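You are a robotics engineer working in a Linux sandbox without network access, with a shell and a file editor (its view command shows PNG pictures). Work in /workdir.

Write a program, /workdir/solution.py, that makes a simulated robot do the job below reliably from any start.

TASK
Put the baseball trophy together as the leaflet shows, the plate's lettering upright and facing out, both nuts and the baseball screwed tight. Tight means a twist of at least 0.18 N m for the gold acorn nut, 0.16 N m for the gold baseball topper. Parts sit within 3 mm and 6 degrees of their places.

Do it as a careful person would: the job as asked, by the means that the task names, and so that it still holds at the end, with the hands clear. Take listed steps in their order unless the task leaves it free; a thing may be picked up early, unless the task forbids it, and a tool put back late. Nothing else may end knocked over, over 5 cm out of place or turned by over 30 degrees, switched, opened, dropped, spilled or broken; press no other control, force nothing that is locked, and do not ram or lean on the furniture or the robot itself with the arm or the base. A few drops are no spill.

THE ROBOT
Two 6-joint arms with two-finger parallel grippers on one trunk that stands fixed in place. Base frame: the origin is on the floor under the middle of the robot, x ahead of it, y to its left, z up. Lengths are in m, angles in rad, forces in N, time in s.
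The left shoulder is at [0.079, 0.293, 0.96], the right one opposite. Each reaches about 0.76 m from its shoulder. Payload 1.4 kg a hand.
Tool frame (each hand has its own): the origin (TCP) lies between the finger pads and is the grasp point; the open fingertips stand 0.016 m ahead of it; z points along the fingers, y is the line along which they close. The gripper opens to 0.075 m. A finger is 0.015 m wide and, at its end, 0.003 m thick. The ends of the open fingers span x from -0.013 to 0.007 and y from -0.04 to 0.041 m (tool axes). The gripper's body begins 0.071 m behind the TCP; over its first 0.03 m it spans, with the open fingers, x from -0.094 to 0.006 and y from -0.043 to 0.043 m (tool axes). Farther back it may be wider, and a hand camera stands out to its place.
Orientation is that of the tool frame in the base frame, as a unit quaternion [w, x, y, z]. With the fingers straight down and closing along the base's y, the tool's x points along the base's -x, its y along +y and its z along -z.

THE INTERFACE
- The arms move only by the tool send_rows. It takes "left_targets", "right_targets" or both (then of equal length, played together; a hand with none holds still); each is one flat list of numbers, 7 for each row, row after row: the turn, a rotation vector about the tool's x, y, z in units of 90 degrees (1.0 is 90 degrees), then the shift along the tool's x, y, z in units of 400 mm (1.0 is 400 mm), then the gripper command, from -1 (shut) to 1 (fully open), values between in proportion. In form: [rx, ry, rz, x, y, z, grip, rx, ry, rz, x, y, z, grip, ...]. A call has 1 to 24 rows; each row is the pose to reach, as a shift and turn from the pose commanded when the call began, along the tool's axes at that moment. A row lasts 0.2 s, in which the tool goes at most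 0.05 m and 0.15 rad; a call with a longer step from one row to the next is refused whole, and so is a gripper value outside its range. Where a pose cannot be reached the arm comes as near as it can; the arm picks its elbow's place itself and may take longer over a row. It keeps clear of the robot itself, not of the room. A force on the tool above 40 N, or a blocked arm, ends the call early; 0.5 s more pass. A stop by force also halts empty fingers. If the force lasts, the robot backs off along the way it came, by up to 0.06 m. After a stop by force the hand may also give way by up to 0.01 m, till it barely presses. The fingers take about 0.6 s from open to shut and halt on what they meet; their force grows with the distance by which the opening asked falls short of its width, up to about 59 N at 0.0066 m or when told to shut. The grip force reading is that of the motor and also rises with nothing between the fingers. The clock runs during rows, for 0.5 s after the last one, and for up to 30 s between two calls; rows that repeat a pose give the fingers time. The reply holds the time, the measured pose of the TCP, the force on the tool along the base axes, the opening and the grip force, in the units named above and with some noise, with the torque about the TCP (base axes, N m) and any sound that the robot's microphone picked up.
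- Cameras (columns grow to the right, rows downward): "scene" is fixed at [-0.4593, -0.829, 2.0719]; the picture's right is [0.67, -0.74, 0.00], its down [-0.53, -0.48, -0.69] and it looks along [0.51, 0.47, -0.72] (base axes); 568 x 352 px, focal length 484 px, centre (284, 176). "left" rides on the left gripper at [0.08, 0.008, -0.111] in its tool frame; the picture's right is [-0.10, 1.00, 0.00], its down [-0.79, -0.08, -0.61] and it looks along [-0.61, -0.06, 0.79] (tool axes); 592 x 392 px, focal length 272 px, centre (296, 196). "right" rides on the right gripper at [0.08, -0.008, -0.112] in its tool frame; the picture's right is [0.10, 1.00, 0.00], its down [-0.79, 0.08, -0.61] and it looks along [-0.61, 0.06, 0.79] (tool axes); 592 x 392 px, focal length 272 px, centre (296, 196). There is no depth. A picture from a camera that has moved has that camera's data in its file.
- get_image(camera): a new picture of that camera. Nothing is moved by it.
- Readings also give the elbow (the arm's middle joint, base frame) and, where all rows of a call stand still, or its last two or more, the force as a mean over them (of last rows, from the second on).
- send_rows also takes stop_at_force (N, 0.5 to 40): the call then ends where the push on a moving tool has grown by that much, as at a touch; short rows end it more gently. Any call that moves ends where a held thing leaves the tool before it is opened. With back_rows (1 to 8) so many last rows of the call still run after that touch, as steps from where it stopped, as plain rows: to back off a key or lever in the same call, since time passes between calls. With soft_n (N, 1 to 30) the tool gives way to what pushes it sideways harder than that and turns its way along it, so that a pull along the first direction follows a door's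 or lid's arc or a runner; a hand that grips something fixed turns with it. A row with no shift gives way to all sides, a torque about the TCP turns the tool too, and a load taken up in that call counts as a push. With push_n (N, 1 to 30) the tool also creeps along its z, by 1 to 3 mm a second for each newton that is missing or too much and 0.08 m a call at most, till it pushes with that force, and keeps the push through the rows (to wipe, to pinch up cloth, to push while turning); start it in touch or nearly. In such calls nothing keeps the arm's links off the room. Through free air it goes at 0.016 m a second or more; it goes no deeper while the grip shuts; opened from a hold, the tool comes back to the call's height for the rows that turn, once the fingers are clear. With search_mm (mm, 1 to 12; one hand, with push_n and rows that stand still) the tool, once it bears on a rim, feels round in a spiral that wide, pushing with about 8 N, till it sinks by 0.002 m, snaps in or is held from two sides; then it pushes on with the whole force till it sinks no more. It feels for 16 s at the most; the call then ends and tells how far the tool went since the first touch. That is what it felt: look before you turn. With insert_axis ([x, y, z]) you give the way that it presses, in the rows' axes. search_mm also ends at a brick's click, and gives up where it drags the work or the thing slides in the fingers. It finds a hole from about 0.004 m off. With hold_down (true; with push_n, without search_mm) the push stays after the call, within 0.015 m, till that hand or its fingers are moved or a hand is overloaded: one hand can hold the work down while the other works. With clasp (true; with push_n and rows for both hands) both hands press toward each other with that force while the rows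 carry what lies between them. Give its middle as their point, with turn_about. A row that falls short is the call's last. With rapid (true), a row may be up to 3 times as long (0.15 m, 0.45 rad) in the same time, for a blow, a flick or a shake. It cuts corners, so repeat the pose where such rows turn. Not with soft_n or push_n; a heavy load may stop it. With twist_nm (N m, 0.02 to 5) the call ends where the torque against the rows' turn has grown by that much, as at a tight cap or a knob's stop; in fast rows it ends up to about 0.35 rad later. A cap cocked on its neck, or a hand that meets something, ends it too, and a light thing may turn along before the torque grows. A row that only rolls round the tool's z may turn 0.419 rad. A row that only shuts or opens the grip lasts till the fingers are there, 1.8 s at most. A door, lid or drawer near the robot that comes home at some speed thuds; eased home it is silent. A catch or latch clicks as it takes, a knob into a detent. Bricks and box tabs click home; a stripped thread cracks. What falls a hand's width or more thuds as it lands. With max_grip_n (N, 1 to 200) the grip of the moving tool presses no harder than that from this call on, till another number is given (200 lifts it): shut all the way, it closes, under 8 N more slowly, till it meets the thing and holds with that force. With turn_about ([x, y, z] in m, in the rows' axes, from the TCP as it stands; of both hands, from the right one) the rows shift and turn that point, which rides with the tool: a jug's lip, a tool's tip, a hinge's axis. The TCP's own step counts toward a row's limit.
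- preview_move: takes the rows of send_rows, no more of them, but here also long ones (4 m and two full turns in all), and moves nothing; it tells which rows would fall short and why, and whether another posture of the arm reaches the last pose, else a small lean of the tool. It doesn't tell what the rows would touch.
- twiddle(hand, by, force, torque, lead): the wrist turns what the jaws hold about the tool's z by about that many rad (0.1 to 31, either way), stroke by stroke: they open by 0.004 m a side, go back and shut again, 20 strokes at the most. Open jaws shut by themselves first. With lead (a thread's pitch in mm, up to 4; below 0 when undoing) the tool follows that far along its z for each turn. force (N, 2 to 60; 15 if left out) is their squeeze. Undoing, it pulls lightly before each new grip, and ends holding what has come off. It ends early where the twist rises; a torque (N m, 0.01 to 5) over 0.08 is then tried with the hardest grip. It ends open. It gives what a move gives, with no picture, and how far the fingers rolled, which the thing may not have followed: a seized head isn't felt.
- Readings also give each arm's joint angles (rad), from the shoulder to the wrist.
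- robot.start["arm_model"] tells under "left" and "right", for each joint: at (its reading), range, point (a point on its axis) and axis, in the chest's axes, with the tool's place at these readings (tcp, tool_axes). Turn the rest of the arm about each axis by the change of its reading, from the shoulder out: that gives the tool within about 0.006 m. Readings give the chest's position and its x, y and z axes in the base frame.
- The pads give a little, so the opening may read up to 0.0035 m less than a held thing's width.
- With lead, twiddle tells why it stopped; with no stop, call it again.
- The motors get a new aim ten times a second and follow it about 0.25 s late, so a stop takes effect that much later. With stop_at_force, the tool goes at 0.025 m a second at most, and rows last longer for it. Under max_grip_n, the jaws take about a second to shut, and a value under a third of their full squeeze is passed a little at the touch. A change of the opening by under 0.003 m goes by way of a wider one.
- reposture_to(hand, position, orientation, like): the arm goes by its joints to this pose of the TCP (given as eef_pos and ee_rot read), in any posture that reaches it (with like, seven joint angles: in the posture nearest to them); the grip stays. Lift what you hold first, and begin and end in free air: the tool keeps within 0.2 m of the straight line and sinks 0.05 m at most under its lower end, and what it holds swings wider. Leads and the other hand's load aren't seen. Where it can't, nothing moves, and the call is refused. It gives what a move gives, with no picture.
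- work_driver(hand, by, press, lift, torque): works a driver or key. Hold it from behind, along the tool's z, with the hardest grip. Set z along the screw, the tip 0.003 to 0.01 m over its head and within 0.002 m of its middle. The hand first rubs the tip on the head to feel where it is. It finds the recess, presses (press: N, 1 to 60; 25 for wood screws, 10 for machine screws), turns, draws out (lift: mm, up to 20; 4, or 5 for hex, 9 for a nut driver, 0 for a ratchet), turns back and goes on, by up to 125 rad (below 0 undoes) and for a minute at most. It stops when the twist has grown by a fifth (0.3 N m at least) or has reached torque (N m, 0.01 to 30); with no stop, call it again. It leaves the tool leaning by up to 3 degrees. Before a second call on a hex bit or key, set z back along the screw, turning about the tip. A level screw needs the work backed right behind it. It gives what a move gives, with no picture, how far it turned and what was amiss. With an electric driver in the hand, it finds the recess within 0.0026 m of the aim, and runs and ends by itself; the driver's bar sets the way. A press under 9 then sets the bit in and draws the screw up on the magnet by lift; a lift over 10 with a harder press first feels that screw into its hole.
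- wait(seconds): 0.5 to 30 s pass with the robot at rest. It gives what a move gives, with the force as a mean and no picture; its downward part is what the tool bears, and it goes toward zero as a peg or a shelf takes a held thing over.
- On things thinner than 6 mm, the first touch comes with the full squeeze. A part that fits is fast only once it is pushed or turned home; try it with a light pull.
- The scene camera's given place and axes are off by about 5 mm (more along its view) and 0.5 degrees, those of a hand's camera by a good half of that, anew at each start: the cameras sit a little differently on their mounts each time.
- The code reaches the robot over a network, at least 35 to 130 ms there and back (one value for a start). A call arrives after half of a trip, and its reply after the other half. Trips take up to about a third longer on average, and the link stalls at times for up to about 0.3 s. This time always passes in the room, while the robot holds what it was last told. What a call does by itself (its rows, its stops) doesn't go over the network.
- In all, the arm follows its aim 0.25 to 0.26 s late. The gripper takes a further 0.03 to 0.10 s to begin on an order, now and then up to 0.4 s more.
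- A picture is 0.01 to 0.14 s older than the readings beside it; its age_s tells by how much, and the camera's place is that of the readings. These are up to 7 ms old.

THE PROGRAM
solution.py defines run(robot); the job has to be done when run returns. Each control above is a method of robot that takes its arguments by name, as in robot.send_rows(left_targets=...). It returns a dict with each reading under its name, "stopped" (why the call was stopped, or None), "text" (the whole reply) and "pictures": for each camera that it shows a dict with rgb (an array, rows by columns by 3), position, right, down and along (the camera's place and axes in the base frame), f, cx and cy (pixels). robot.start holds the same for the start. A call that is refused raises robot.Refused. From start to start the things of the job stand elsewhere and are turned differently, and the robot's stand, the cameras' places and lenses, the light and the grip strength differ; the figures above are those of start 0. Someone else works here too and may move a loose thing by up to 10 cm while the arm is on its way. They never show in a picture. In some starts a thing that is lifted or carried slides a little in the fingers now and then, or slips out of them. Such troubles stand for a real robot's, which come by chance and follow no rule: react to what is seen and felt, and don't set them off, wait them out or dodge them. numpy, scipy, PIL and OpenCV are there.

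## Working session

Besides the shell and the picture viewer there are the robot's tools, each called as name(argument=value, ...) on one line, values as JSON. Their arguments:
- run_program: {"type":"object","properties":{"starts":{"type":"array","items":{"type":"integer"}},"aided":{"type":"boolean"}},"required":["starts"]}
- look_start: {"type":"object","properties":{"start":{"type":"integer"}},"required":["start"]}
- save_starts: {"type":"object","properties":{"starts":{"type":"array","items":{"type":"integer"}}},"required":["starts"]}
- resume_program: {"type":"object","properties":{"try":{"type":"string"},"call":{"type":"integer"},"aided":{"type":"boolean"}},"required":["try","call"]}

Start 0 reads:
time_s: 0.0
left_eef_pos: [0.3497, 0.1857, 0.9456]
left_ee_rot: [0.005, 0.002, 1.0, 0.002]
left_force: [0.5, 0.0, 0.0]
left_moment: [0.03, -0.01, -0.02]
left_finger_gap: 0.0748
left_gripper_force: 0.0
left_joint angles: [0.333, 0.305, 0.0, 1.606, 1.22, 1.578, 0.33]
left_elbow: [0.1534, 0.2662, 1.2115]
right_eef_pos: [0.2763, -0.4448, 1.0106]
right_ee_rot: [0.002, 0.002, 1.0, -0.006]
right_force: [0.9, 0.6, -0.6]
right_moment: [-0.04, 0.0, 0.02]
right_finger_gap: 0.0748
right_gripper_force: 0.1
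right_joint angles: [-0.503, 0.096, 0.0, 1.602, 1.435, 1.58, -0.499]
right_elbow: [0.0988, -0.3253, 1.2219]
chest position: [0.0001, 0.0, 0.9599]
chest axes: [[1.0, -0.0002, 0.0], [0.0002, 1.0, 0.0], [0.0, 0.0, 1.0]]
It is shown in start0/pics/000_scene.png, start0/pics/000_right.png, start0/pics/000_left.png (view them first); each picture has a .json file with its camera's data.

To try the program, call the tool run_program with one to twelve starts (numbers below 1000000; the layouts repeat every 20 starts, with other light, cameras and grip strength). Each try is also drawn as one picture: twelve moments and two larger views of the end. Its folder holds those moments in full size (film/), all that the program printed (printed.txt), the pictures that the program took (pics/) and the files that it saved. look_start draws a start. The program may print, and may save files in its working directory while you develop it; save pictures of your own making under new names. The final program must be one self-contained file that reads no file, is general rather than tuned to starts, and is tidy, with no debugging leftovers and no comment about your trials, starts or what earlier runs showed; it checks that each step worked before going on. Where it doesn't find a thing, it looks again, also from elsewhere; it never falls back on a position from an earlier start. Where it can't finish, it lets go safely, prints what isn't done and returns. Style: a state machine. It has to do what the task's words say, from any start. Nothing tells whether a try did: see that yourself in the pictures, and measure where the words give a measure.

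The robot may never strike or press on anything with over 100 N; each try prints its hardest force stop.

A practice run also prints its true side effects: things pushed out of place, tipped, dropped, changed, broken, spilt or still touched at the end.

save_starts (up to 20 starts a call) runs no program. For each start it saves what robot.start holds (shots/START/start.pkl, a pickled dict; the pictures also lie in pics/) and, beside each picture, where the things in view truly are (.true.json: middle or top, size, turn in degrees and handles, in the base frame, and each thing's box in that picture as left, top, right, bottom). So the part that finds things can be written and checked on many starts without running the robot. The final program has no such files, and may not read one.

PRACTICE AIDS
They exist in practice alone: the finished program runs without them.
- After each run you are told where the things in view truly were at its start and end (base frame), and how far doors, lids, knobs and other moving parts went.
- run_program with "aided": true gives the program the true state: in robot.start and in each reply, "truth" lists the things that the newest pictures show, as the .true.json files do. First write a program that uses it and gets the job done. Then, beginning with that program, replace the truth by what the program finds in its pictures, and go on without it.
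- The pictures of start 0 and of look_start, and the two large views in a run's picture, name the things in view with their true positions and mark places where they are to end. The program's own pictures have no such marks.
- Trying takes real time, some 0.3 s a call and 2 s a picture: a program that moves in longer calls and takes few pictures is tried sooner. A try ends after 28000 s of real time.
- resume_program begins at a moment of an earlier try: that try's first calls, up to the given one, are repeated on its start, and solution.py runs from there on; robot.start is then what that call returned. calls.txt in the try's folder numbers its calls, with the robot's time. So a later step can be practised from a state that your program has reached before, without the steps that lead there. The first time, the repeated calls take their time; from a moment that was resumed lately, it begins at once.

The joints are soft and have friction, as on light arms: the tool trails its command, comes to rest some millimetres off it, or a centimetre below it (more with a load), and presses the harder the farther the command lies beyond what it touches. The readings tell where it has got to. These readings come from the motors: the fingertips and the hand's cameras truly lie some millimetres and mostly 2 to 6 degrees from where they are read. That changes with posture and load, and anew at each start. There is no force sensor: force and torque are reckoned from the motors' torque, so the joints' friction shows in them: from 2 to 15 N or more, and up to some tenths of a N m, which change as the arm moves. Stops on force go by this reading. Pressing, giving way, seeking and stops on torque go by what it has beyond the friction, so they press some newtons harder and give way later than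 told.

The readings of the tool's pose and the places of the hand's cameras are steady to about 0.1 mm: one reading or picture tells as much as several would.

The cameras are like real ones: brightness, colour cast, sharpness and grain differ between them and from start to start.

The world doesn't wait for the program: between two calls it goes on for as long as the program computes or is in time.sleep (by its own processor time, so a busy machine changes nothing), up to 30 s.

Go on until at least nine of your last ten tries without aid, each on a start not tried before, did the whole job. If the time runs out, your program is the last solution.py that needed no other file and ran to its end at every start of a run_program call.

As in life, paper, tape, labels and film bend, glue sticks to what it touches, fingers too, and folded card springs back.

```bash
cd /workdir; ls -laR . | head -50; cat start0/pics/*.json; nproc; free -g; python3 -c "import numpy, scipy, cv2, PIL; print(numpy.__version__, scipy.__version__, cv2.__version__, PIL.__version__)"; python3 --version
```

```text
.:
total 16
drwxr-xr-x  4 agent agent 4096 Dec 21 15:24 .
drwxr-xr-x 22 root  root  4096 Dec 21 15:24 ..
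drwxr-xr-x  2 agent agent 4096 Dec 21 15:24 pics
drwxr-xr-x  3 agent agent 4096 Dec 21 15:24 start0

./pics:
total 8
drwxr-xr-x 2 agent agent 4096 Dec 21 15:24 .
drwxr-xr-x 4 agent agent 4096 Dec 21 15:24 ..

./start0:
total 12
drwxr-xr-x 3 agent agent 4096 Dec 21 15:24 .
drwxr-xr-x 4 agent agent 4096 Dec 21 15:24 ..
drwxr-xr-x 2 agent agent 4096 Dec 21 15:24 pics

./start0/pics:
total 864
drwxr-xr-x 2 agent agent   4096 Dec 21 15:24 .
drwxr-xr-x 3 agent agent   4096 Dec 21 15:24 ..
-rw-r--r-- 1 agent agent    198 Jan  1  1970 000_left.json
-rw-r--r-- 1 agent agent 279031 Jan  1  1970 000_left.png
-rw-r--r-- 1 agent agent    198 Jan  1  1970 000_right.json
-rw-r--r-- 1 agent agent 291311 Jan  1  1970 000_right.png
-rw-r--r-- 1 agent agent    199 Jan  1  1970 000_scene.json
-rw-r--r-- 1 agent agent 286159 Jan  1  1970 000_scene.png
{"position": [0.2679, 0.194, 1.0574], "right": [0.1008, 0.9949, 0.0053], "down": [0.7795, -0.0823, 0.6209], "along": [0.6182, -0.0585, -0.7838], "f": 271.9, "cx": 296.0, "cy": 196.0, "age_s": 0.117}{"position": [0.1949, -0.4522, 1.1227], "right": [-0.094, 0.9955, -0.0109], "down": [0.7852, 0.0809, 0.614], "along": [0.6121, 0.0491, -0.7892], "f": 271.9, "cx": 296.0, "cy": 196.0, "age_s": 0.114}{"position": [-0.4593, -0.829, 2.0719], "right": [0.6725, -0.7401, 0.0], "down": [-0.5323, -0.4836, -0.6949], "along": [0.5143, 0.4673, -0.7191], "f": 483.6, "cx": 284.0, "cy": 176.0, "age_s": 0.098}2
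               total        used        free      shared  buff/cache   available
Mem:               3           0           3           0           0           3
Swap:              0           0           0
2.3.5 1.16.1 4.12.0 12.3.0
Python 3.13.15
```

View /workdir/start0/pics/000_scene.png

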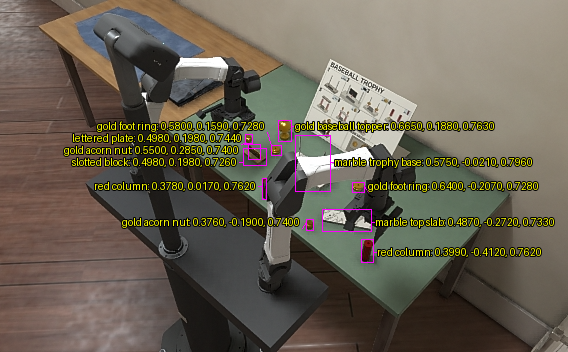

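View /workdir/start0/pics/000_right.png

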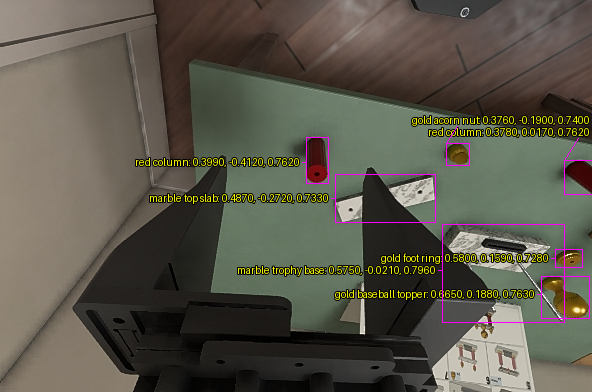

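View /workdir/start0/pics/000_left.png

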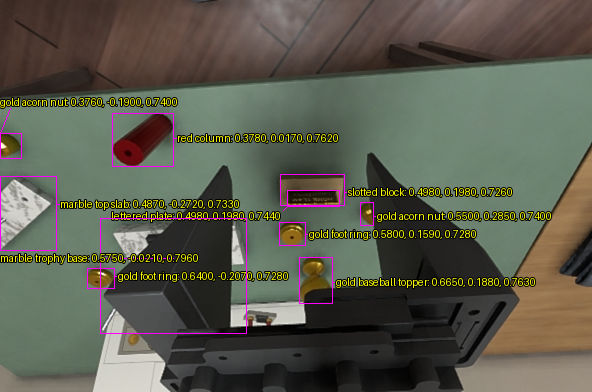

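save_starts(starts=[0,1,2,3,4,5,6,7,8,9,10,11,12,13,14,15,16,17,18,19])

```text
shots/0: start.pkl, pics/000_scene.true.json, pics/000_right.true.json, pics/000_left.true.json
shots/1: start.pkl, pics/000_scene.true.json, pics/000_right.true.json, pics/000_left.true.json
shots/2: start.pkl, pics/000_scene.true.json, pics/000_right.true.json, pics/000_left.true.json
shots/3: start.pkl, pics/000_scene.true.json, pics/000_right.true.json, pics/000_left.true.json
shots/4: start.pkl, pics/000_scene.true.json, pics/000_right.true.json, pics/000_left.true.json
shots/5: start.pkl, pics/000_scene.true.json, pics/000_right.true.json, pics/000_left.true.json
shots/6: start.pkl, pics/000_scene.true.json, pics/000_right.true.json, pics/000_left.true.json
shots/7: start.pkl, pics/000_scene.true.json, pics/000_right.true.json, pics/000_left.true.json
shots/8: start.pkl, pics/000_scene.true.json, pics/000_right.true.json, pics/000_left.true.json
shots/9: start.pkl, pics/000_scene.true.json, pics/000_right.true.json, pics/000_left.true.json
shots/10: start.pkl, pics/000_scene.true.json, pics/000_right.true.json, pics/000_left.true.json
shots/11: start.pkl, pics/000_scene.true.json, pics/000_right.true.json, pics/000_left.true.json
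shots/12: start.pkl, pics/000_scene.true.json, pics/000_right.true.json, pics/000_left.true.json
shots/13: start.pkl, pics/000_scene.true.json, pics/000_right.true.json, pics/000_left.true.json
shots/14: start.pkl, pics/000_scene.true.json, pics/000_right.true.json, pics/000_left.true.json
shots/15: start.pkl, pics/000_scene.true.json, pics/000_right.true.json, pics/000_left.true.json
shots/16: start.pkl, pics/000_scene.true.json, pics/000_right.true.json, pics/000_left.true.json
shots/17: start.pkl, pics/000_scene.true.json, pics/000_right.true.json, pics/000_left.true.json
shots/18: start.pkl, pics/000_scene.true.json, pics/000_right.true.json, pics/000_left.true.json
shots/19: start.pkl, pics/000_scene.true.json, pics/000_right.true.json, pics/000_left.true.json
```

look_start(start=1)

```text
time_s: 0.0
left_eef_pos: [0.2868, 0.1701, 0.9844]
left_ee_rot: [0.002, 0.001, 1.0, -0.004]
left_force: [0.0, -0.3, 0.5]
left_moment: [-0.03, -0.03, -0.02]
left_finger_gap: 0.0748
left_gripper_force: 0.0
left_joint angles: [0.443, 0.101, 0.0, 1.702, 1.332, 1.564, 0.442]
left_elbow: [0.1031, 0.2789, 1.2234]
right_eef_pos: [0.3104, -0.1192, 0.9988]
right_ee_rot: [0.0, -0.003, 1.0, 0.005]
right_force: [0.7, 0.6, -0.4]
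right_moment: [-0.01, -0.01, 0.04]
right_finger_gap: 0.075
right_gripper_force: 0.0
right_joint angles: [0.546, 0.283, 0.0, 1.428, 1.428, 1.562, 0.543]
right_elbow: [0.1409, -0.2526, 1.2149]
chest position: [0.0, 0.0001, 0.9601]
chest axes: [[1.0, -0.0002, 0.0], [0.0002, 1.0, 0.0], [0.0, 0.0, 1.0]]
pictures: runs/002_start1/pics/000_scene.png, runs/002_start1/pics/000_right.png, runs/002_start1/pics/000_left.png
```

```bash
cd /workdir; ls -R shots/0 runs; cat shots/0/pics/000_scene.true.json; python3 -c "
import pickle
d=pickle.load(open('shots/0/start.pkl','rb'))
for k,v in d.items():
    if k!='pictures': print(k, ':', v)
    else: print({c:{kk:(vv if kk!='rgb' else vv.shape) for kk,vv in p.items()} for c,p in v.items()})
"
```

```text
runs:
002_start1

runs/002_start1:
pics

runs/002_start1/pics:
000_left.json
000_left.png
000_right.json
000_right.png
000_scene.json
000_scene.png

shots/0:
pics
start.pkl

shots/0/pics:
000_left.json
000_left.png
000_left.true.json
000_right.json
000_right.png
000_right.true.json
000_scene.json
000_scene.png
000_scene.true.json
{"time_s": 0.0, "things": [{"name": "lettered plate", "centre": [0.498, 0.198, 0.744], "size": [0.07, 0.003, 0.04], "yaw": -96.0, "tilt": 0, "foot_top_z": [0.724, 0.764], "box": [248, 144, 260, 159]}, {"name": "gold foot ring", "centre": [0.58, 0.159, 0.728], "size": [0.042, 0.042, 0.016], "yaw": 45.0, "tilt": 0, "foot_top_z": [0.72, 0.736], "box": [271, 145, 281, 155]}, {"name": "red column", "centre": [0.378, 0.017, 0.762], "size": [0.03, 0.03, 0.085], "yaw": 5.0, "tilt": 0, "foot_top_z": [0.72, 0.805], "box": [262, 178, 266, 199]}, {"name": "gold foot ring", "centre": [0.64, -0.207, 0.728], "size": [0.042, 0.042, 0.016], "yaw": 26.0, "tilt": 0, "foot_top_z": [0.72, 0.736], "box": [352, 182, 364, 192]}, {"name":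 "red column", "centre": [0.399, -0.412, 0.762], "size": [0.03, 0.03, 0.085], "yaw": 90.0, "tilt": 0, "foot_top_z": [0.72, 0.805], "box": [361, 239, 373, 262]}, {"name": "marble top slab", "centre": [0.487, -0.272, 0.733], "size": [0.17, 0.052, 0.026], "yaw": -62.0, "tilt": 0, "foot_top_z": [0.72, 0.746], "box": [322, 209, 371, 231]}, {"name": "gold acorn nut", "centre": [0.55, 0.285, 0.74], "size": [0.027, 0.027, 0.04], "yaw": -123.0, "tilt": 0, "foot_top_z": [0.72, 0.76], "box": [245, 134, 252, 143]}, {"name": "gold acorn nut", "centre": [0.376, -0.19, 0.74], "size": [0.027, 0.027, 0.04], "yaw": -166.0, "tilt": 0, "foot_top_z": [0.72, 0.76], "box": [306, 219, 313, 230]}, {"name": "gold baseball topper", "centre": [0.665, 0.188, 0.763], "size": [0.054, 0.054, 0.087], "yaw": -119.0, "tilt": 0, "foot_top_z": [0.72, 0.807], "box": [278, 120, 291, 141]}, {"name": "slotted block", "centre": [0.498, 0.198, 0.726], "size": [0.09, 0.044, 0.013], "yaw": -96.0, "tilt": 0, "foot_top_z": [0.72, 0.733], "box": [243, 148, 266, 165]}, {"name": "marble trophy base", "centre": [0.575, -0.021, 0.796], "size": [0.19, 0.085, 0.151], "yaw": -93.0, "tilt": 0, "foot_top_z": [0.72, 0.871], "box": [295, 135, 330, 191]}]}stopped : None
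text : time_s: 0.0
left_eef_pos: [0.3497, 0.1857, 0.9456]
left_ee_rot: [0.005, 0.002, 1.0, 0.002]
left_force: [0.5, 0.0, 0.0]
left_moment: [0.03, -0.01, -0.02]
left_finger_gap: 0.0748
left_gripper_force: 0.0
left_joint angles: [0.333, 0.305, 0.0, 1.606, 1.22, 1.578, 0.33]
left_elbow: [0.1534, 0.2662, 1.2115]
right_eef_pos: [0.2763, -0.4448, 1.0106]
right_ee_rot: [0.002, 0.002, 1.0, -0.006]
right_force: [0.9, 0.6, -0.6]
right_moment: [-0.04, 0.0, 0.02]
right_finger_gap: 0.0748
right_gripper_force: 0.1
right_joint angles: [-0.503, 0.096, 0.0, 1.602, 1.435, 1.58, -0.499]
right_elbow: [0.0988, -0.3253, 1.2219]
chest position: [0.0001, 0.0, 0.9599]
chest axes: [[1.0, -0.0002, 0.0], [0.0002, 1.0, 0.0], [0.0, 0.0, 1.0]]
time_s : 0.0
left_eef_pos : [0.3497, 0.1857, 0.9456]
left_ee_rot : [0.005, 0.002, 1.0, 0.002]
left_force : [0.5, 0.0, 0.0]
left_moment : [0.03, -0.01, -0.02]
left_finger_gap : 0.0748
left_gripper_force : 0.0
left_joint angles : [0.333, 0.305, 0.0, 1.606, 1.22, 1.578, 0.33]
left_elbow : [0.1534, 0.2662, 1.2115]
right_eef_pos : [0.2763, -0.4448, 1.0106]
right_ee_rot : [0.002, 0.002, 1.0, -0.006]
right_force : [0.9, 0.6, -0.6]
right_moment : [-0.04, 0.0, 0.02]
right_finger_gap : 0.0748
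right_gripper_force : 0.1
right_joint angles : [-0.503, 0.096, 0.0, 1.602, 1.435, 1.58, -0.499]
right_elbow : [0.0988, -0.3253, 1.2219]
chest position : [0.0001, 0.0, 0.9599]
chest axes : [[1.0, -0.0002, 0.0], [0.0002, 1.0, 0.0], [0.0, 0.0, 1.0]]
{'scene': {'position': array([-0.4593, -0.829 ,  2.0719]), 'right': array([ 0.6725, -0.7401,  0.    ]), 'down': array([-0.5323, -0.4836, -0.6949]), 'along': array([ 0.5143,  0.4673, -0.7191]), 'f': 483.6, 'cx': 284.0, 'cy': 176.0, 'age_s': 0.098, 'rgb': (352, 568, 3)}, 'right': {'position': array([ 0.1949, -0.4522,  1.1227]), 'right': array([-0.094 ,  0.9955, -0.0109]), 'down': array([0.7852, 0.0809, 0.614 ]), 'along': array([ 0.6121,  0.0491, -0.7892]), 'f': 271.9, 'cx': 296.0, 'cy': 196.0, 'age_s': 0.114, 'rgb': (392, 592, 3)}, 'left': {'position': array([0.2679, 0.194 , 1.0574]), 'right': array([0.1008, 0.9949, 0.0053]), 'down': array([ 0.7795, -0.0823,  0.6209]), 'along': array([ 0.6182, -0.0585, -0.7838]), 'f': 271.9, 'cx': 296.0, 'cy': 196.0, 'age_s': 0.117, 'rgb': (392, 592, 3)}}
arm_model : {'left': {'at': [0.33336, 0.30578, 0.0, 1.6064, 1.21964, 1.5776, 0.32987], 'range': [[-2.58309, 3.01942], [-1.53589, 2.05949], [0.0, 0.0], [0.03491, 3.05433], [-1.53589, 1.53589], [0.03491, 3.10669], [-2.05949, 2.05949]], 'point': [[0.06, 0.3, -0.0409], [0.0789, 0.2934, 0.0], [0.0789, 0.2934, 0.0], [0.154, 0.2674, 0.2518], [0.3911, 0.1853, 0.2263], [0.4291, 0.1721, 0.1526], [0.3922, 0.1852, 0.117]], 'axis': [[0.0, 0.0, -1.0], [0.3273, 0.9449, 0.0], [0.0, 0.0, 0.0], [0.3273, 0.9449, 0.0], [0.3273, 0.9449, 0.0], [0.9449, -0.3273, 0.0096], [-0.0113, -0.0033, 0.9999]], 'slides': [False, False, False, False, False, False, False], 'tcp': [0.3497, 0.1858, -0.0145], 'tool_axes': [[-0.9999, 0.0035, -0.0113], [0.0034, 1.0, 0.0033], [0.0113, 0.0033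, -0.9999]]}, 'right': {'at': [-0.50318, 0.09634, 0.0, 1.60291, 1.43414, 1.57935, -0.49969], 'range': [[-2.58309, 3.01942], [-1.53589, 2.05949], [0.0, 0.0], [0.03491, 3.05433], [-1.53589, 1.53589], [0.03491, 3.10669], [-2.05949, 2.05949]], 'point': [[0.06, -0.3, -0.0409], [0.0775, -0.3096, 0.0], [0.0775, -0.3096, 0.0], [0.0998, -0.3219, 0.2628], [0.3194, -0.4428, 0.2909], [0.3545, -0.4621, 0.2173], [0.32, -0.4435, 0.1816]], 'axis': [[0.0, 0.0, 1.0], [0.4823, 0.876, 0.0], [0.0, 0.0, 0.0], [0.4823, 0.876, 0.0], [0.4823, 0.876, 0.0], [-0.876, 0.4823, -0.0083], [0.0032, -0.0115, -0.9999]], 'slides': [False, False, False, False, False, False, False], 'tcp': [0.2764, -0.4448, 0.0505], 'tool_axes': [[-1.0, 0.0036, -0.0032], [0.0037, 0.9999, -0.0115], [0.0032, -0.0115, -0.9999]]}}
```

View /workdir/runs/002_start1/pics/000_scene.png

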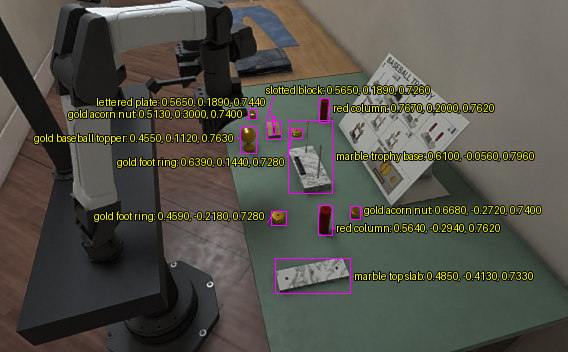

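```bash
cd /workdir; mkdir -p tmp; cat > tmp/mont.py <<'E'
import pickle, json, numpy as np
from PIL import Image
for cam in ['scene']:
  for part in range(2):
    ims=[pickle.load(open(f'shots/{s}/start.pkl','rb'))['pictures'][cam]['rgb'] for s in range(part*10,part*10+10)]
    h,w=ims[0].shape[:2]
    M=np.zeros((h*4,w*3,3),np.uint8)
    for i,im in enumerate(ims):
        M[(i//3)*h:(i//3)*h+im.shape[0],(i%3)*w:(i%3)*w+im.shape[1]]=im
    Image.fromarray(M).save(f'tmp/m_{cam}_{part}.png')
for s in range(20):
    d=pickle.load(open(f'shots/{s}/start.pkl','rb'))
    things={}
    for cam in ['scene','left','right']:
        for t in json.load(open(f'shots/{s}/pics/000_{cam}.true.json'))['things']:
            things[(t['name'],tuple(t['centre']))]=t
    p=d['pictures']
    print('---',s,'scenecam',p['scene']['position'],p['scene']['f'],p['scene']['rgb'].shape,'hand f',p['left']['f'],p['right']['f'],p['left']['rgb'].shape,'chest',d['chest position'], d['left_eef_pos'], d['right_eef_pos'])
    for k in sorted(things): t=things[k]; print('   ',t['name'],t['centre'],t['size'],t['yaw'],t['tilt'],t['foot_top_z'])
E
python3 tmp/mont.py
```

```text
--- 0 scenecam [-0.4593 -0.829   2.0719] 483.6 (352, 568, 3) hand f 271.9 271.9 (392, 592, 3) chest [0.0001, 0.0, 0.9599] [0.3497, 0.1857, 0.9456] [0.2763, -0.4448, 1.0106]
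    gold acorn nut [0.376, -0.19, 0.74] [0.027, 0.027, 0.04] -166.0 0 [0.72, 0.76]
    gold acorn nut [0.55, 0.285, 0.74] [0.027, 0.027, 0.04] -123.0 0 [0.72, 0.76]
    gold baseball topper [0.665, 0.188, 0.763] [0.054, 0.054, 0.087] -119.0 0 [0.72, 0.807]
    gold foot ring [0.58, 0.159, 0.728] [0.042, 0.042, 0.016] 45.0 0 [0.72, 0.736]
    gold foot ring [0.64, -0.207, 0.728] [0.042, 0.042, 0.016] 26.0 0 [0.72, 0.736]
    lettered plate [0.498, 0.198, 0.744] [0.07, 0.003, 0.04] -96.0 0 [0.724, 0.764]
    marble top slab [0.487, -0.272, 0.733] [0.17, 0.052, 0.026] -62.0 0 [0.72, 0.746]
    marble trophy base [0.575, -0.021, 0.796] [0.19, 0.085, 0.151] -93.0 0 [0.72, 0.871]
    red column [0.378, 0.017, 0.762] [0.03, 0.03, 0.085] 5.0 0 [0.72, 0.805]
    red column [0.399, -0.412, 0.762] [0.03, 0.03, 0.085] 90.0 0 [0.72, 0.805]
    slotted block [0.498, 0.198, 0.726] [0.09, 0.044, 0.013] -96.0 0 [0.72, 0.733]
--- 1 scenecam [ 0.2937 -0.8072  1.4557] 341.9 (352, 568, 3) hand f 271.9 271.9 (392, 592, 3) chest [0.0, 0.0001, 0.9601] [0.2868, 0.1701, 0.9844] [0.3104, -0.1192, 0.9988]
    gold acorn nut [0.513, 0.3, 0.74] [0.027, 0.027, 0.04] 53.0 0 [0.72, 0.76]
    gold acorn nut [0.668, -0.272, 0.74] [0.027, 0.027, 0.04] -39.0 0 [0.72, 0.76]
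    gold baseball topper [0.455, 0.112, 0.763] [0.054, 0.054, 0.087] -143.0 0 [0.72, 0.807]
    gold foot ring [0.459, -0.218, 0.728] [0.042, 0.042, 0.016] 74.0 0 [0.72, 0.736]
    gold foot ring [0.639, 0.144, 0.728] [0.042, 0.042, 0.016] 49.0 0 [0.72, 0.736]
    lettered plate [0.565, 0.189, 0.744] [0.07, 0.003, 0.04] -100.0 0 [0.724, 0.764]
    marble top slab [0.485, -0.413, 0.733] [0.17, 0.052, 0.026] 175.0 0 [0.72, 0.746]
    marble trophy base [0.61, -0.056, 0.796] [0.19, 0.085, 0.151] -93.0 0 [0.72, 0.871]
    red column [0.564, -0.294, 0.762] [0.03, 0.03, 0.085] -96.0 0 [0.72, 0.805]
    red column [0.767, 0.2, 0.762] [0.03, 0.03, 0.085] 161.0 0 [0.72, 0.805]
    slotted block [0.565, 0.189, 0.726] [0.09, 0.044, 0.013] -100.0 0 [0.72, 0.733]
--- 2 scenecam [0.0314 1.2322 2.0101] 483.6 (352, 568, 3) hand f 271.9 271.9 (392, 592, 3) chest [-0.0, -0.0, 0.9598] [0.3717, 0.2462, 0.9449] [0.3694, -0.4573, 0.9434]
    gold acorn nut [0.375, -0.147, 0.74] [0.027, 0.027, 0.04] 104.0 0 [0.72, 0.76]
    gold acorn nut [0.41, 0.305, 0.74] [0.027, 0.027, 0.04] -108.0 0 [0.72, 0.76]
    gold baseball topper [0.418, 0.418, 0.763] [0.054, 0.054, 0.087] -67.0 0 [0.72, 0.807]
    gold foot ring [0.544, -0.179, 0.728] [0.042, 0.042, 0.016] 35.0 0 [0.72, 0.736]
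    gold foot ring [0.55, 0.197, 0.728] [0.042, 0.042, 0.016] 13.0 0 [0.72, 0.736]
    lettered plate [0.395, 0.182, 0.744] [0.07, 0.003, 0.04] -93.0 0 [0.724, 0.764]
    marble top slab [0.479, -0.308, 0.733] [0.17, 0.052, 0.026] -47.0 0 [0.72, 0.746]
    marble trophy base [0.504, -0.021, 0.796] [0.19, 0.085, 0.151] -93.0 0 [0.72, 0.871]
    red column [0.411, -0.41, 0.762] [0.03, 0.03, 0.085] 146.0 0 [0.72, 0.805]
    red column [0.609, 0.155, 0.762] [0.03, 0.03, 0.085] 140.0 0 [0.72, 0.805]
    slotted block [0.395, 0.182, 0.726] [0.09, 0.044, 0.013] -93.0 0 [0.72, 0.733]
--- 3 scenecam [ 0.0721 -0.9022  1.8388] 483.6 (352, 568, 3) hand f 271.9 271.9 (392, 592, 3) chest [-0.0001, 0.0, 0.9601] [0.2954, 0.1543, 0.9702] [0.3183, -0.0982, 0.9457]
    gold acorn nut [0.383, -0.204, 0.74] [0.027, 0.027, 0.04] 95.0 0 [0.72, 0.76]
    gold acorn nut [0.596, 0.228, 0.74] [0.027, 0.027, 0.04] -158.0 0 [0.72, 0.76]
    gold baseball topper [0.447, 0.243, 0.763] [0.054, 0.054, 0.087] -135.0 0 [0.72, 0.807]
    gold foot ring [0.486, -0.258, 0.728] [0.042, 0.042, 0.016] 58.0 0 [0.72, 0.736]
    gold foot ring [0.631, 0.106, 0.728] [0.042, 0.042, 0.016] 60.0 0 [0.72, 0.736]
    lettered plate [0.471, 0.112, 0.744] [0.07, 0.003, 0.04] -85.0 0 [0.724, 0.764]
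    marble top slab [0.532, -0.466, 0.733] [0.17, 0.052, 0.026] 86.0 0 [0.72, 0.746]
    marble trophy base [0.575, -0.091, 0.796] [0.19, 0.085, 0.151] -93.0 0 [0.72, 0.871]
    red column [0.431, -0.005, 0.762] [0.03, 0.03, 0.085] -175.0 0 [0.72, 0.805]
    red column [0.436, -0.311, 0.762] [0.03, 0.03, 0.085] -30.0 0 [0.72, 0.805]
    slotted block [0.471, 0.112, 0.726] [0.09, 0.044, 0.013] -85.0 0 [0.72, 0.733]
--- 4 scenecam [0.0438 0.1285 2.2241] 483.6 (352, 568, 3) hand f 271.9 271.9 (392, 592, 3) chest [-0.0, 0.0, 0.96] [0.3141, 0.239, 0.9448] [0.2916, -0.4119, 0.9689]
    gold acorn nut [0.468, 0.065, 0.74] [0.027, 0.027, 0.04] -103.0 0 [0.72, 0.76]
    gold acorn nut [0.615, -0.241, 0.74] [0.027, 0.027, 0.04] 86.0 0 [0.72, 0.76]
    gold baseball topper [0.653, 0.277, 0.763] [0.054, 0.054, 0.087] -91.0 0 [0.72, 0.807]
    gold foot ring [0.508, -0.28, 0.728] [0.042, 0.042, 0.016] 22.0 0 [0.72, 0.736]
    gold foot ring [0.625, 0.123, 0.728] [0.042, 0.042, 0.016] 15.0 0 [0.72, 0.736]
    lettered plate [0.444, 0.198, 0.744] [0.07, 0.003, 0.04] -109.0 0 [0.724, 0.764]
    marble top slab [0.428, -0.444, 0.733] [0.17, 0.052, 0.026] 28.0 0 [0.72, 0.746]
    marble trophy base [0.539, -0.056, 0.796] [0.19, 0.085, 0.151] -93.0 0 [0.72, 0.871]
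    red column [0.433, -0.165, 0.762] [0.03, 0.03, 0.085] 106.0 0 [0.72, 0.805]
    red column [0.505, 0.387, 0.762] [0.03, 0.03, 0.085] -172.0 0 [0.72, 0.805]
    slotted block [0.444, 0.198, 0.726] [0.09, 0.044, 0.013] -109.0 0 [0.72, 0.733]
--- 5 scenecam [ 0.062  -0.7817  1.3589] 453.8 (352, 568, 3) hand f 271.9 271.9 (392, 592, 3) chest [0.0001, 0.0001, 0.9601] [0.2994, 0.1519, 1.0166] [0.3499, -0.1804, 0.9455]
    gold acorn nut [0.55, -0.321, 0.74] [0.027, 0.027, 0.04] -44.0 0 [0.72, 0.76]
    gold acorn nut [0.568, 0.049, 0.74] [0.027, 0.027, 0.04] 107.0 0 [0.72, 0.76]
    gold baseball topper [0.488, 0.237, 0.763] [0.054, 0.054, 0.087] 100.0 0 [0.72, 0.807]
    gold foot ring [0.435, -0.231, 0.728] [0.042, 0.042, 0.016] 61.0 0 [0.72, 0.736]
    gold foot ring [0.627, 0.099, 0.728] [0.042, 0.042, 0.016] 66.0 0 [0.72, 0.736]
    leaflet [0.78, -0.12, 0.853] [0.42, 0.193, 0.265] -93.0 0 [0.72, 0.985]
    lettered plate [0.437, 0.12, 0.744] [0.07, 0.003, 0.04] -113.0 0 [0.724, 0.764]
    marble top slab [0.336, -0.317, 0.733] [0.17, 0.052, 0.026] 98.0 0 [0.72, 0.746]
    marble trophy base [0.504, -0.092, 0.796] [0.19, 0.085, 0.151] -93.0 0 [0.72, 0.871]
    red column [0.394, 0.033, 0.762] [0.03, 0.03, 0.085] -94.0 0 [0.72, 0.805]
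    red column [0.427, -0.421, 0.762] [0.03, 0.03, 0.085] -115.0 0 [0.72, 0.805]
    slotted block [0.437, 0.12, 0.726] [0.09, 0.044, 0.013] -113.0 0 [0.72, 0.733]
--- 6 scenecam [-0.113  -0.7245  1.376 ] 384.7 (352, 568, 3) hand f 271.9 271.9 (392, 592, 3) chest [-0.0001, -0.0001, 0.96] [0.3257, 0.0748, 0.9459] [0.321, -0.2284, 0.9451]
    gold acorn nut [0.467, -0.544, 0.74] [0.027, 0.027, 0.04] -157.0 0 [0.72, 0.76]
    gold acorn nut [0.543, 0.156, 0.74] [0.027, 0.027, 0.04] -82.0 0 [0.72, 0.76]
    gold baseball topper [0.586, 0.073, 0.763] [0.054, 0.054, 0.087] -118.0 0 [0.72, 0.807]
    gold foot ring [0.401, -0.376, 0.728] [0.042, 0.042, 0.016] 16.0 0 [0.72, 0.736]
    gold foot ring [0.438, -0.021, 0.728] [0.042, 0.042, 0.016] 51.0 0 [0.72, 0.736]
    leaflet [0.745, -0.213, 0.853] [0.42, 0.193, 0.265] -94.0 0 [0.72, 0.985]
    lettered plate [0.376, 0.044, 0.744] [0.07, 0.003, 0.04] -105.0 0 [0.724, 0.764]
    marble top slab [0.303, -0.478, 0.733] [0.17, 0.052, 0.026] -106.0 0 [0.72, 0.746]
    marble trophy base [0.468, -0.198, 0.796] [0.19, 0.085, 0.151] -93.0 0 [0.72, 0.871]
    red column [0.358, -0.124, 0.762] [0.03, 0.03, 0.085] 50.0 0 [0.72, 0.805]
    red column [0.636, -0.521, 0.762] [0.03, 0.03, 0.085] 116.0 0 [0.72, 0.805]
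    slotted block [0.376, 0.044, 0.726] [0.09, 0.044, 0.013] -105.0 0 [0.72, 0.733]
--- 7 scenecam [ 0.252  -0.6279  1.586 ] 345.3 (352, 568, 3) hand f 271.9 271.9 (392, 592, 3) chest [-0.0001, 0.0, 0.96] [0.3476, 0.1853, 0.9457] [0.3358, -0.5124, 0.9449]
    gold acorn nut [0.454, 0.221, 0.74] [0.027, 0.027, 0.04] -33.0 0 [0.72, 0.76]
    gold acorn nut [0.634, -0.348, 0.74] [0.027, 0.027, 0.04] -77.0 0 [0.72, 0.76]
    gold baseball topper [0.409, -0.026, 0.763] [0.054, 0.054, 0.087] 96.0 0 [0.72, 0.807]
    gold foot ring [0.489, -0.218, 0.728] [0.042, 0.042, 0.016] 66.0 0 [0.72, 0.736]
    gold foot ring [0.692, 0.106, 0.728] [0.042, 0.042, 0.016] 55.0 0 [0.72, 0.736]
    lettered plate [0.459, 0.089, 0.744] [0.07, 0.003, 0.04] -83.0 0 [0.724, 0.764]
    marble top slab [0.427, -0.361, 0.733] [0.17, 0.052, 0.026] 63.0 0 [0.72, 0.746]
    marble trophy base [0.575, -0.092, 0.796] [0.19, 0.085, 0.151] -93.0 0 [0.72, 0.871]
    red column [0.408, -0.137, 0.762] [0.03, 0.03, 0.085] -156.0 0 [0.72, 0.805]
    red column [0.643, 0.063, 0.762] [0.03, 0.03, 0.085] -106.0 0 [0.72, 0.805]
    slotted block [0.459, 0.089, 0.726] [0.09, 0.044, 0.013] -83.0 0 [0.72, 0.733]
--- 8 scenecam [0.0508 0.4483 1.7109] 342.4 (352, 568, 3) hand f 271.9 271.9 (392, 592, 3) chest [0.0002, 0.0, 0.9601] [0.3372, 0.5101, 0.9477] [0.3174, -0.537, 0.9463]
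    folded grey jeans [0.621, 0.678, 0.76] [0.199, 0.264, 0.027] -92.0 0 [0.745, 0.775]
    folded grey jeans [0.629, 0.679, 0.733] [0.199, 0.264, 0.027] -95.0 0 [0.719, 0.748]
    gold acorn nut [0.414, 0.162, 0.74] [0.027, 0.027, 0.04] -139.0 0 [0.72, 0.76]
    gold acorn nut [0.446, -0.477, 0.74] [0.027, 0.027, 0.04] 162.0 0 [0.72, 0.76]
    gold baseball topper [0.407, -0.048, 0.763] [0.054, 0.054, 0.087] 71.0 0 [0.72, 0.807]
    gold foot ring [0.599, 0.087, 0.728] [0.042, 0.042, 0.016] 80.0 0 [0.72, 0.736]
    gold foot ring [0.622, -0.299, 0.728] [0.042, 0.042, 0.016] 32.0 0 [0.72, 0.736]
    lettered plate [0.523, 0.175, 0.744] [0.07, 0.003, 0.04] -99.0 0 [0.724, 0.764]
    marble top slab [0.427, -0.329, 0.733] [0.17, 0.052, 0.026] 64.0 0 [0.72, 0.746]
    red column [0.515, -0.424, 0.762] [0.03, 0.03, 0.085] 3.0 0 [0.72, 0.805]
    red column [0.702, 0.078, 0.762] [0.03, 0.03, 0.085] -112.0 0 [0.72, 0.805]
    slotted block [0.523, 0.175, 0.726] [0.09, 0.044, 0.013] -99.0 0 [0.72, 0.733]
--- 9 scenecam [0.395  0.8366 1.3711] 439.4 (352, 568, 3) hand f 271.9 271.9 (392, 592, 3) chest [-0.0001, 0.0001, 0.9599] [0.2955, 0.2629, 0.9444] [0.2933, -0.413, 0.9755]
    gold acorn nut [0.576, -0.315, 0.74] [0.027, 0.027, 0.04] -91.0 0 [0.72, 0.76]
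    gold acorn nut [0.585, 0.379, 0.74] [0.027, 0.027, 0.04] 9.0 0 [0.72, 0.76]
    gold baseball topper [0.45, 0.078, 0.763] [0.054, 0.054, 0.087] 49.0 0 [0.72, 0.807]
    gold foot ring [0.483, -0.181, 0.728] [0.042, 0.042, 0.016] 47.0 0 [0.72, 0.736]
    gold foot ring [0.518, 0.109, 0.728] [0.042, 0.042, 0.016] 38.0 0 [0.72, 0.736]
    lettered plate [0.473, 0.212, 0.744] [0.07, 0.003, 0.04] -125.0 0 [0.724, 0.764]
    marble top slab [0.489, -0.419, 0.733] [0.17, 0.052, 0.026] -80.0 0 [0.72, 0.746]
    marble trophy base [0.575, -0.021, 0.796] [0.19, 0.085, 0.151] -93.0 0 [0.72, 0.871]
    red column [0.391, -0.121, 0.762] [0.03, 0.03, 0.085] -72.0 0 [0.72, 0.805]
    red column [0.665, 0.196, 0.762] [0.03, 0.03, 0.085] 8.0 0 [0.72, 0.805]
    slotted block [0.473, 0.212, 0.726] [0.09, 0.044, 0.013] -125.0 0 [0.72, 0.733]
--- 10 scenecam [0.2512 0.0508 1.8262] 376.8 (352, 568, 3) hand f 271.9 271.9 (392, 592, 3) chest [-0.0, 0.0001, 0.96] [0.315, 0.2342, 0.9442] [0.2916, -0.4211, 0.977]
    gold acorn nut [0.382, 0.083, 0.74] [0.027, 0.027, 0.04] -38.0 0 [0.72, 0.76]
    gold acorn nut [0.61, -0.318, 0.74] [0.027, 0.027, 0.04] -68.0 0 [0.72, 0.76]
    gold baseball topper [0.448, 0.415, 0.763] [0.054, 0.054, 0.087] 38.0 0 [0.72, 0.807]
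    gold foot ring [0.525, 0.178, 0.728] [0.042, 0.042, 0.016] 55.0 0 [0.72, 0.736]
    gold foot ring [0.555, -0.202, 0.728] [0.042, 0.042, 0.016] 54.0 0 [0.72, 0.736]
    lettered plate [0.391, 0.22, 0.744] [0.07, 0.003, 0.04] -68.0 0 [0.724, 0.764]
    marble top slab [0.375, -0.239, 0.733] [0.17, 0.052, 0.026] -69.0 0 [0.72, 0.746]
    marble trophy base [0.504, -0.021, 0.796] [0.19, 0.085, 0.151] -93.0 0 [0.72, 0.871]
    red column [0.441, 0.114, 0.762] [0.03, 0.03, 0.085] -42.0 0 [0.72, 0.805]
    red column [0.557, -0.281, 0.762] [0.03, 0.03, 0.085] 44.0 0 [0.72, 0.805]
    slotted block [0.391, 0.22, 0.726] [0.09, 0.044, 0.013] -68.0 0 [0.72, 0.733]
--- 11 scenecam [ 0.0048 -0.7961  1.4013] 439.8 (352, 568, 3) hand f 271.9 271.9 (392, 592, 3) chest [-0.0001, 0.0, 0.9599] [0.3159, 0.1043, 0.9455] [0.3883, -0.2406, 0.9451]
    gold acorn nut [0.371, -0.232, 0.74] [0.027, 0.027, 0.04] -109.0 0 [0.72, 0.76]
    gold acorn nut [0.437, 0.141, 0.74] [0.027, 0.027, 0.04] -19.0 0 [0.72, 0.76]
    gold baseball topper [0.488, 0.202, 0.763] [0.054, 0.054, 0.087] -78.0 0 [0.72, 0.807]
    gold foot ring [0.428, -0.28, 0.728] [0.042, 0.042, 0.016] 46.0 0 [0.72, 0.736]
    gold foot ring [0.591, -0.054, 0.728] [0.042, 0.042, 0.016] 50.0 0 [0.72, 0.736]
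    leaflet [0.813, -0.242, 0.853] [0.42, 0.193, 0.265] -96.0 0 [0.72, 0.985]
    lettered plate [0.438, -0.038, 0.744] [0.07, 0.003, 0.04] -85.0 0 [0.724, 0.764]
    marble top slab [0.425, -0.466, 0.733] [0.17, 0.052, 0.026] -166.0 0 [0.72, 0.746]
    marble trophy base [0.539, -0.198, 0.796] [0.19, 0.085, 0.151] -93.0 0 [0.72, 0.871]
    red column [0.635, 0.052, 0.762] [0.03, 0.03, 0.085] -115.0 0 [0.72, 0.805]
    red column [0.676, -0.554, 0.762] [0.03, 0.03, 0.085] 4.0 0 [0.72, 0.805]
    slotted block [0.438, -0.038, 0.726] [0.09, 0.044, 0.013] -85.0 0 [0.72, 0.733]
--- 12 scenecam [0.0973 0.5178 1.7198] 341.0 (352, 568, 3) hand f 271.9 271.9 (392, 592, 3) chest [-0.0001, 0.0001, 0.9602] [0.2801, 0.4363, 0.9732] [0.2421, -0.4845, 0.977]
    folded grey jeans [0.55, 0.607, 0.76] [0.199, 0.264, 0.027] -92.0 0 [0.745, 0.775]
    folded grey jeans [0.558, 0.608, 0.733] [0.199, 0.264, 0.027] -95.0 0 [0.719, 0.748]
    gold acorn nut [0.363, -0.316, 0.74] [0.027, 0.027, 0.04] -54.0 0 [0.72, 0.76]
    gold acorn nut [0.568, 0.217, 0.74] [0.027, 0.027, 0.04] 109.0 0 [0.72, 0.76]
    gold baseball topper [0.371, -0.086, 0.763] [0.054, 0.054, 0.087] 12.0 0 [0.72, 0.807]
    gold foot ring [0.463, -0.334, 0.728] [0.042, 0.042, 0.016] 73.0 0 [0.72, 0.736]
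    gold foot ring [0.463, 0.019, 0.728] [0.042, 0.042, 0.016] 30.0 0 [0.72, 0.736]
    lettered plate [0.59, 0.043, 0.744] [0.07, 0.003, 0.04] -54.0 0 [0.724, 0.764]
    marble top slab [0.394, -0.594, 0.733] [0.17, 0.052, 0.026] -8.0 0 [0.72, 0.746]
    red column [0.435, -0.473, 0.762] [0.03, 0.03, 0.085] -31.0 0 [0.72, 0.805]
    red column [0.651, 0.088, 0.762] [0.03, 0.03, 0.085] -66.0 0 [0.72, 0.805]
--- 13 scenecam [ 0.2041 -0.7807  1.4481] 414.0 (352, 568, 3) hand f 271.9 271.9 (392, 592, 3) chest [-0.0002, -0.0001, 0.9602] [0.3107, 0.1224, 0.9453] [0.3179, -0.0987, 0.9456]
    gold acorn nut [0.513, 0.066, 0.74] [0.027, 0.027, 0.04] -63.0 0 [0.72, 0.76]
    gold acorn nut [0.644, -0.324, 0.74] [0.027, 0.027, 0.04] 10.0 0 [0.72, 0.76]
    gold baseball topper [0.486, 0.313, 0.763] [0.054, 0.054, 0.087] 172.0 0 [0.72, 0.807]
    gold foot ring [0.554, 0.127, 0.728] [0.042, 0.042, 0.016] 21.0 0 [0.72, 0.736]
    gold foot ring [0.561, -0.292, 0.728] [0.042, 0.042, 0.016] 52.0 0 [0.72, 0.736]
    lettered plate [0.43, 0.02, 0.744] [0.07, 0.003, 0.04] -124.0 0 [0.724, 0.764]
    marble top slab [0.494, -0.359, 0.733] [0.17, 0.052, 0.026] -58.0 0 [0.72, 0.746]
    marble trophy base [0.575, -0.091, 0.796] [0.19, 0.085, 0.151] -93.0 0 [0.72, 0.871]
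    red column [0.358, -0.255, 0.762] [0.03, 0.03, 0.085] 61.0 0 [0.72, 0.805]
    red column [0.736, 0.123, 0.762] [0.03, 0.03, 0.085] 53.0 0 [0.72, 0.805]
    slotted block [0.43, 0.02, 0.726] [0.09, 0.044, 0.013] -124.0 0 [0.72, 0.733]
--- 14 scenecam [0.0159 1.2562 1.7538] 483.6 (352, 568, 3) hand f 271.9 271.9 (392, 592, 3) chest [0.0002, -0.0, 0.9599] [0.3554, 0.1731, 0.9455] [0.3186, -0.5371, 0.9472]
    gold acorn nut [0.574, -0.458, 0.74] [0.027, 0.027, 0.04] 153.0 0 [0.72, 0.76]
    gold acorn nut [0.58, 0.024, 0.74] [0.027, 0.027, 0.04] 67.0 0 [0.72, 0.76]
    gold baseball topper [0.441, 0.284, 0.763] [0.054, 0.054, 0.087] 88.0 0 [0.72, 0.807]
    gold foot ring [0.468, 0.027, 0.728] [0.042, 0.042, 0.016] 58.0 0 [0.72, 0.736]
    gold foot ring [0.488, -0.342, 0.728] [0.042, 0.042, 0.016] 34.0 0 [0.72, 0.736]
    lettered plate [0.38, -0.01, 0.744] [0.07, 0.003, 0.04] -125.0 0 [0.724, 0.764]
    marble top slab [0.385, -0.443, 0.733] [0.17, 0.052, 0.026] -86.0 0 [0.72, 0.746]
    marble trophy base [0.504, -0.162, 0.796] [0.19, 0.085, 0.151] -93.0 0 [0.72, 0.871]
    red column [0.547, -0.401, 0.762] [0.03, 0.03, 0.085] -170.0 0 [0.72, 0.805]
    red column [0.582, 0.138, 0.762] [0.03, 0.03, 0.085] 50.0 0 [0.72, 0.805]
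    slotted block [0.38, -0.01, 0.726] [0.09, 0.044, 0.013] -125.0 0 [0.72, 0.733]
--- 15 scenecam [ 0.1294 -0.8334  1.4853] 443.5 (352, 568, 3) hand f 271.9 271.9 (392, 592, 3) chest [0.0001, 0.0002, 0.9601] [0.2634, 0.0685, 1.0025] [0.3268, -0.2221, 0.9457]
    gold acorn nut [0.45, -0.581, 0.74] [0.027, 0.027, 0.04] -162.0 0 [0.72, 0.76]
    gold acorn nut [0.518, 0.255, 0.74] [0.027, 0.027, 0.04] 21.0 0 [0.72, 0.76]
    gold baseball topper [0.317, -0.023, 0.763] [0.054, 0.054, 0.087] 115.0 0 [0.72, 0.807]
    gold foot ring [0.404, -0.28, 0.728] [0.042, 0.042, 0.016] 32.0 0 [0.72, 0.736]
    gold foot ring [0.544, 0.002, 0.728] [0.042, 0.042, 0.016] 17.0 0 [0.72, 0.736]
    lettered plate [0.421, 0.002, 0.744] [0.07, 0.003, 0.04] -62.0 0 [0.724, 0.764]
    marble top slab [0.363, -0.435, 0.733] [0.17, 0.052, 0.026] 109.0 0 [0.72, 0.746]
    marble trophy base [0.504, -0.162, 0.796] [0.19, 0.085, 0.151] -93.0 0 [0.72, 0.871]
    red column [0.363, 0.086, 0.762] [0.03, 0.03, 0.085] -25.0 0 [0.72, 0.805]
    red column [0.497, -0.526, 0.762] [0.03, 0.03, 0.085] 23.0 0 [0.72, 0.805]
    slotted block [0.421, 0.002, 0.726] [0.09, 0.044, 0.013] -62.0 0 [0.72, 0.733]
--- 16 scenecam [-0.0616 -0.7491  1.4744] 451.6 (352, 568, 3) hand f 271.9 271.9 (392, 592, 3) chest [-0.0001, -0.0001, 0.9599] [0.3105, 0.1193, 0.9452] [0.3236, -0.2242, 0.9919]
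    gold acorn nut [0.302, -0.296, 0.74] [0.027, 0.027, 0.04] -144.0 0 [0.72, 0.76]
    gold acorn nut [0.554, 0.052, 0.74] [0.027, 0.027, 0.04] 52.0 0 [0.72, 0.76]
    gold baseball topper [0.498, 0.228, 0.763] [0.054, 0.054, 0.087] -95.0 0 [0.72, 0.807]
    gold foot ring [0.383, 0.056, 0.728] [0.042, 0.042, 0.016] 62.0 0 [0.72, 0.736]
    gold foot ring [0.46, -0.351, 0.728] [0.042, 0.042, 0.016] 31.0 0 [0.72, 0.736]
    leaflet [0.713, -0.184, 0.853] [0.42, 0.193, 0.265] -95.0 0 [0.72, 0.985]
    lettered plate [0.286, -0.038, 0.744] [0.07, 0.003, 0.04] -67.0 0 [0.724, 0.764]
    marble top slab [0.412, -0.507, 0.733] [0.17, 0.052, 0.026] -95.0 0 [0.72, 0.746]
    marble trophy base [0.433, -0.162, 0.796] [0.19, 0.085, 0.151] -93.0 0 [0.72, 0.871]
    red column [0.331, -0.389, 0.762] [0.03, 0.03, 0.085] -89.0 0 [0.72, 0.805]
    red column [0.5, -0.027, 0.762] [0.03, 0.03, 0.085] 62.0 0 [0.72, 0.805]
    slotted block [0.286, -0.038, 0.726] [0.09, 0.044, 0.013] -67.0 0 [0.72, 0.733]
--- 17 scenecam [0.2804 0.5171 1.7251] 483.6 (352, 568, 3) hand f 271.9 271.9 (392, 592, 3) chest [0.0001, -0.0001, 0.9599] [0.3724, 0.4514, 0.9455] [0.2657, -0.581, 0.9472]
    folded grey jeans [0.621, 0.537, 0.76] [0.199, 0.264, 0.027] -92.0 0 [0.745, 0.775]
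    folded grey jeans [0.629, 0.537, 0.733] [0.199, 0.264, 0.027] -95.0 0 [0.719, 0.748]
    gold acorn nut [0.491, 0.052, 0.74] [0.027, 0.027, 0.04] 115.0 0 [0.72, 0.76]
    gold acorn nut [0.709, -0.659, 0.74] [0.027, 0.027, 0.04] 83.0 0 [0.72, 0.76]
    gold baseball topper [0.41, -0.182, 0.763] [0.054, 0.054, 0.087] 134.0 0 [0.72, 0.807]
    gold foot ring [0.527, -0.403, 0.728] [0.042, 0.042, 0.016] 62.0 0 [0.72, 0.736]
    gold foot ring [0.558, -0.02, 0.728] [0.042, 0.042, 0.016] 47.0 0 [0.72, 0.736]
    lettered plate [0.446, -0.048, 0.744] [0.07, 0.003, 0.04] -63.0 0 [0.724, 0.764]
    marble top slab [0.416, -0.479, 0.733] [0.17, 0.052, 0.026] 51.0 0 [0.72, 0.746]
    red column [0.522, 0.107, 0.762] [0.03, 0.03, 0.085] -49.0 0 [0.72, 0.805]
    red column [0.615, -0.46, 0.762] [0.03, 0.03, 0.085] 98.0 0 [0.72, 0.805]
--- 18 scenecam [0.031  0.7816 2.2217] 483.6 (352, 568, 3) hand f 271.9 271.9 (392, 592, 3) chest [0.0, 0.0001, 0.96] [0.2998, 0.1447, 1.0144] [0.2742, -0.445, 0.9851]
    gold acorn nut [0.489, 0.181, 0.74] [0.027, 0.027, 0.04] 143.0 0 [0.72, 0.76]
    gold acorn nut [0.596, -0.472, 0.74] [0.027, 0.027, 0.04] 127.0 0 [0.72, 0.76]
    gold baseball topper [0.509, 0.286, 0.763] [0.054, 0.054, 0.087] -45.0 0 [0.72, 0.807]
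    gold foot ring [0.511, -0.301, 0.728] [0.042, 0.042, 0.016] 64.0 0 [0.72, 0.736]
    gold foot ring [0.608, 0.022, 0.728] [0.042, 0.042, 0.016] 16.0 0 [0.72, 0.736]
    lettered plate [0.421, 0.109, 0.744] [0.07, 0.003, 0.04] -104.0 0 [0.724, 0.764]
    marble top slab [0.398, -0.398, 0.733] [0.17, 0.052, 0.026] -61.0 0 [0.72, 0.746]
    red column [0.558, -0.354, 0.762] [0.03, 0.03, 0.085] 150.0 0 [0.72, 0.805]
    red column [0.726, 0.16, 0.762] [0.03, 0.03, 0.085] 92.0 0 [0.72, 0.805]
    slotted block [0.421, 0.109, 0.726] [0.09, 0.044, 0.013] -104.0 0 [0.72, 0.733]
--- 19 scenecam [ 0.3011 -0.1847  1.7635] 381.7 (352, 568, 3) hand f 271.9 271.9 (392, 592, 3) chest [-0.0001, 0.0, 0.9599] [0.3212, 0.0946, 0.9455] [0.3358, -0.2068, 0.9766]
    gold acorn nut [0.457, -0.448, 0.74] [0.027, 0.027, 0.04] 152.0 0 [0.72, 0.76]
    gold acorn nut [0.621, 0.078, 0.74] [0.027, 0.027, 0.04] 96.0 0 [0.72, 0.76]
    gold baseball topper [0.556, 0.167, 0.763] [0.054, 0.054, 0.087] -32.0 0 [0.72, 0.807]
    gold foot ring [0.458, -0.289, 0.728] [0.042, 0.042, 0.016] 49.0 0 [0.72, 0.736]
    gold foot ring [0.525, 0.085, 0.728] [0.042, 0.042, 0.016] 28.0 0 [0.72, 0.736]
    lettered plate [0.428, 0.035, 0.744] [0.07, 0.003, 0.04] -111.0 0 [0.724, 0.764]
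    marble top slab [0.573, -0.432, 0.733] [0.17, 0.052, 0.026] -42.0 0 [0.72, 0.746]
    marble trophy base [0.539, -0.127, 0.796] [0.19, 0.085, 0.151] -93.0 0 [0.72, 0.871]
    red column [0.373, -0.11, 0.762] [0.03, 0.03, 0.085] 147.0 0 [0.72, 0.805]
    red column [0.642, -0.384, 0.762] [0.03, 0.03, 0.085] 17.0 0 [0.72, 0.805]
    slotted block [0.428, 0.035, 0.726] [0.09, 0.044, 0.013] -111.0 0 [0.72, 0.733]
```

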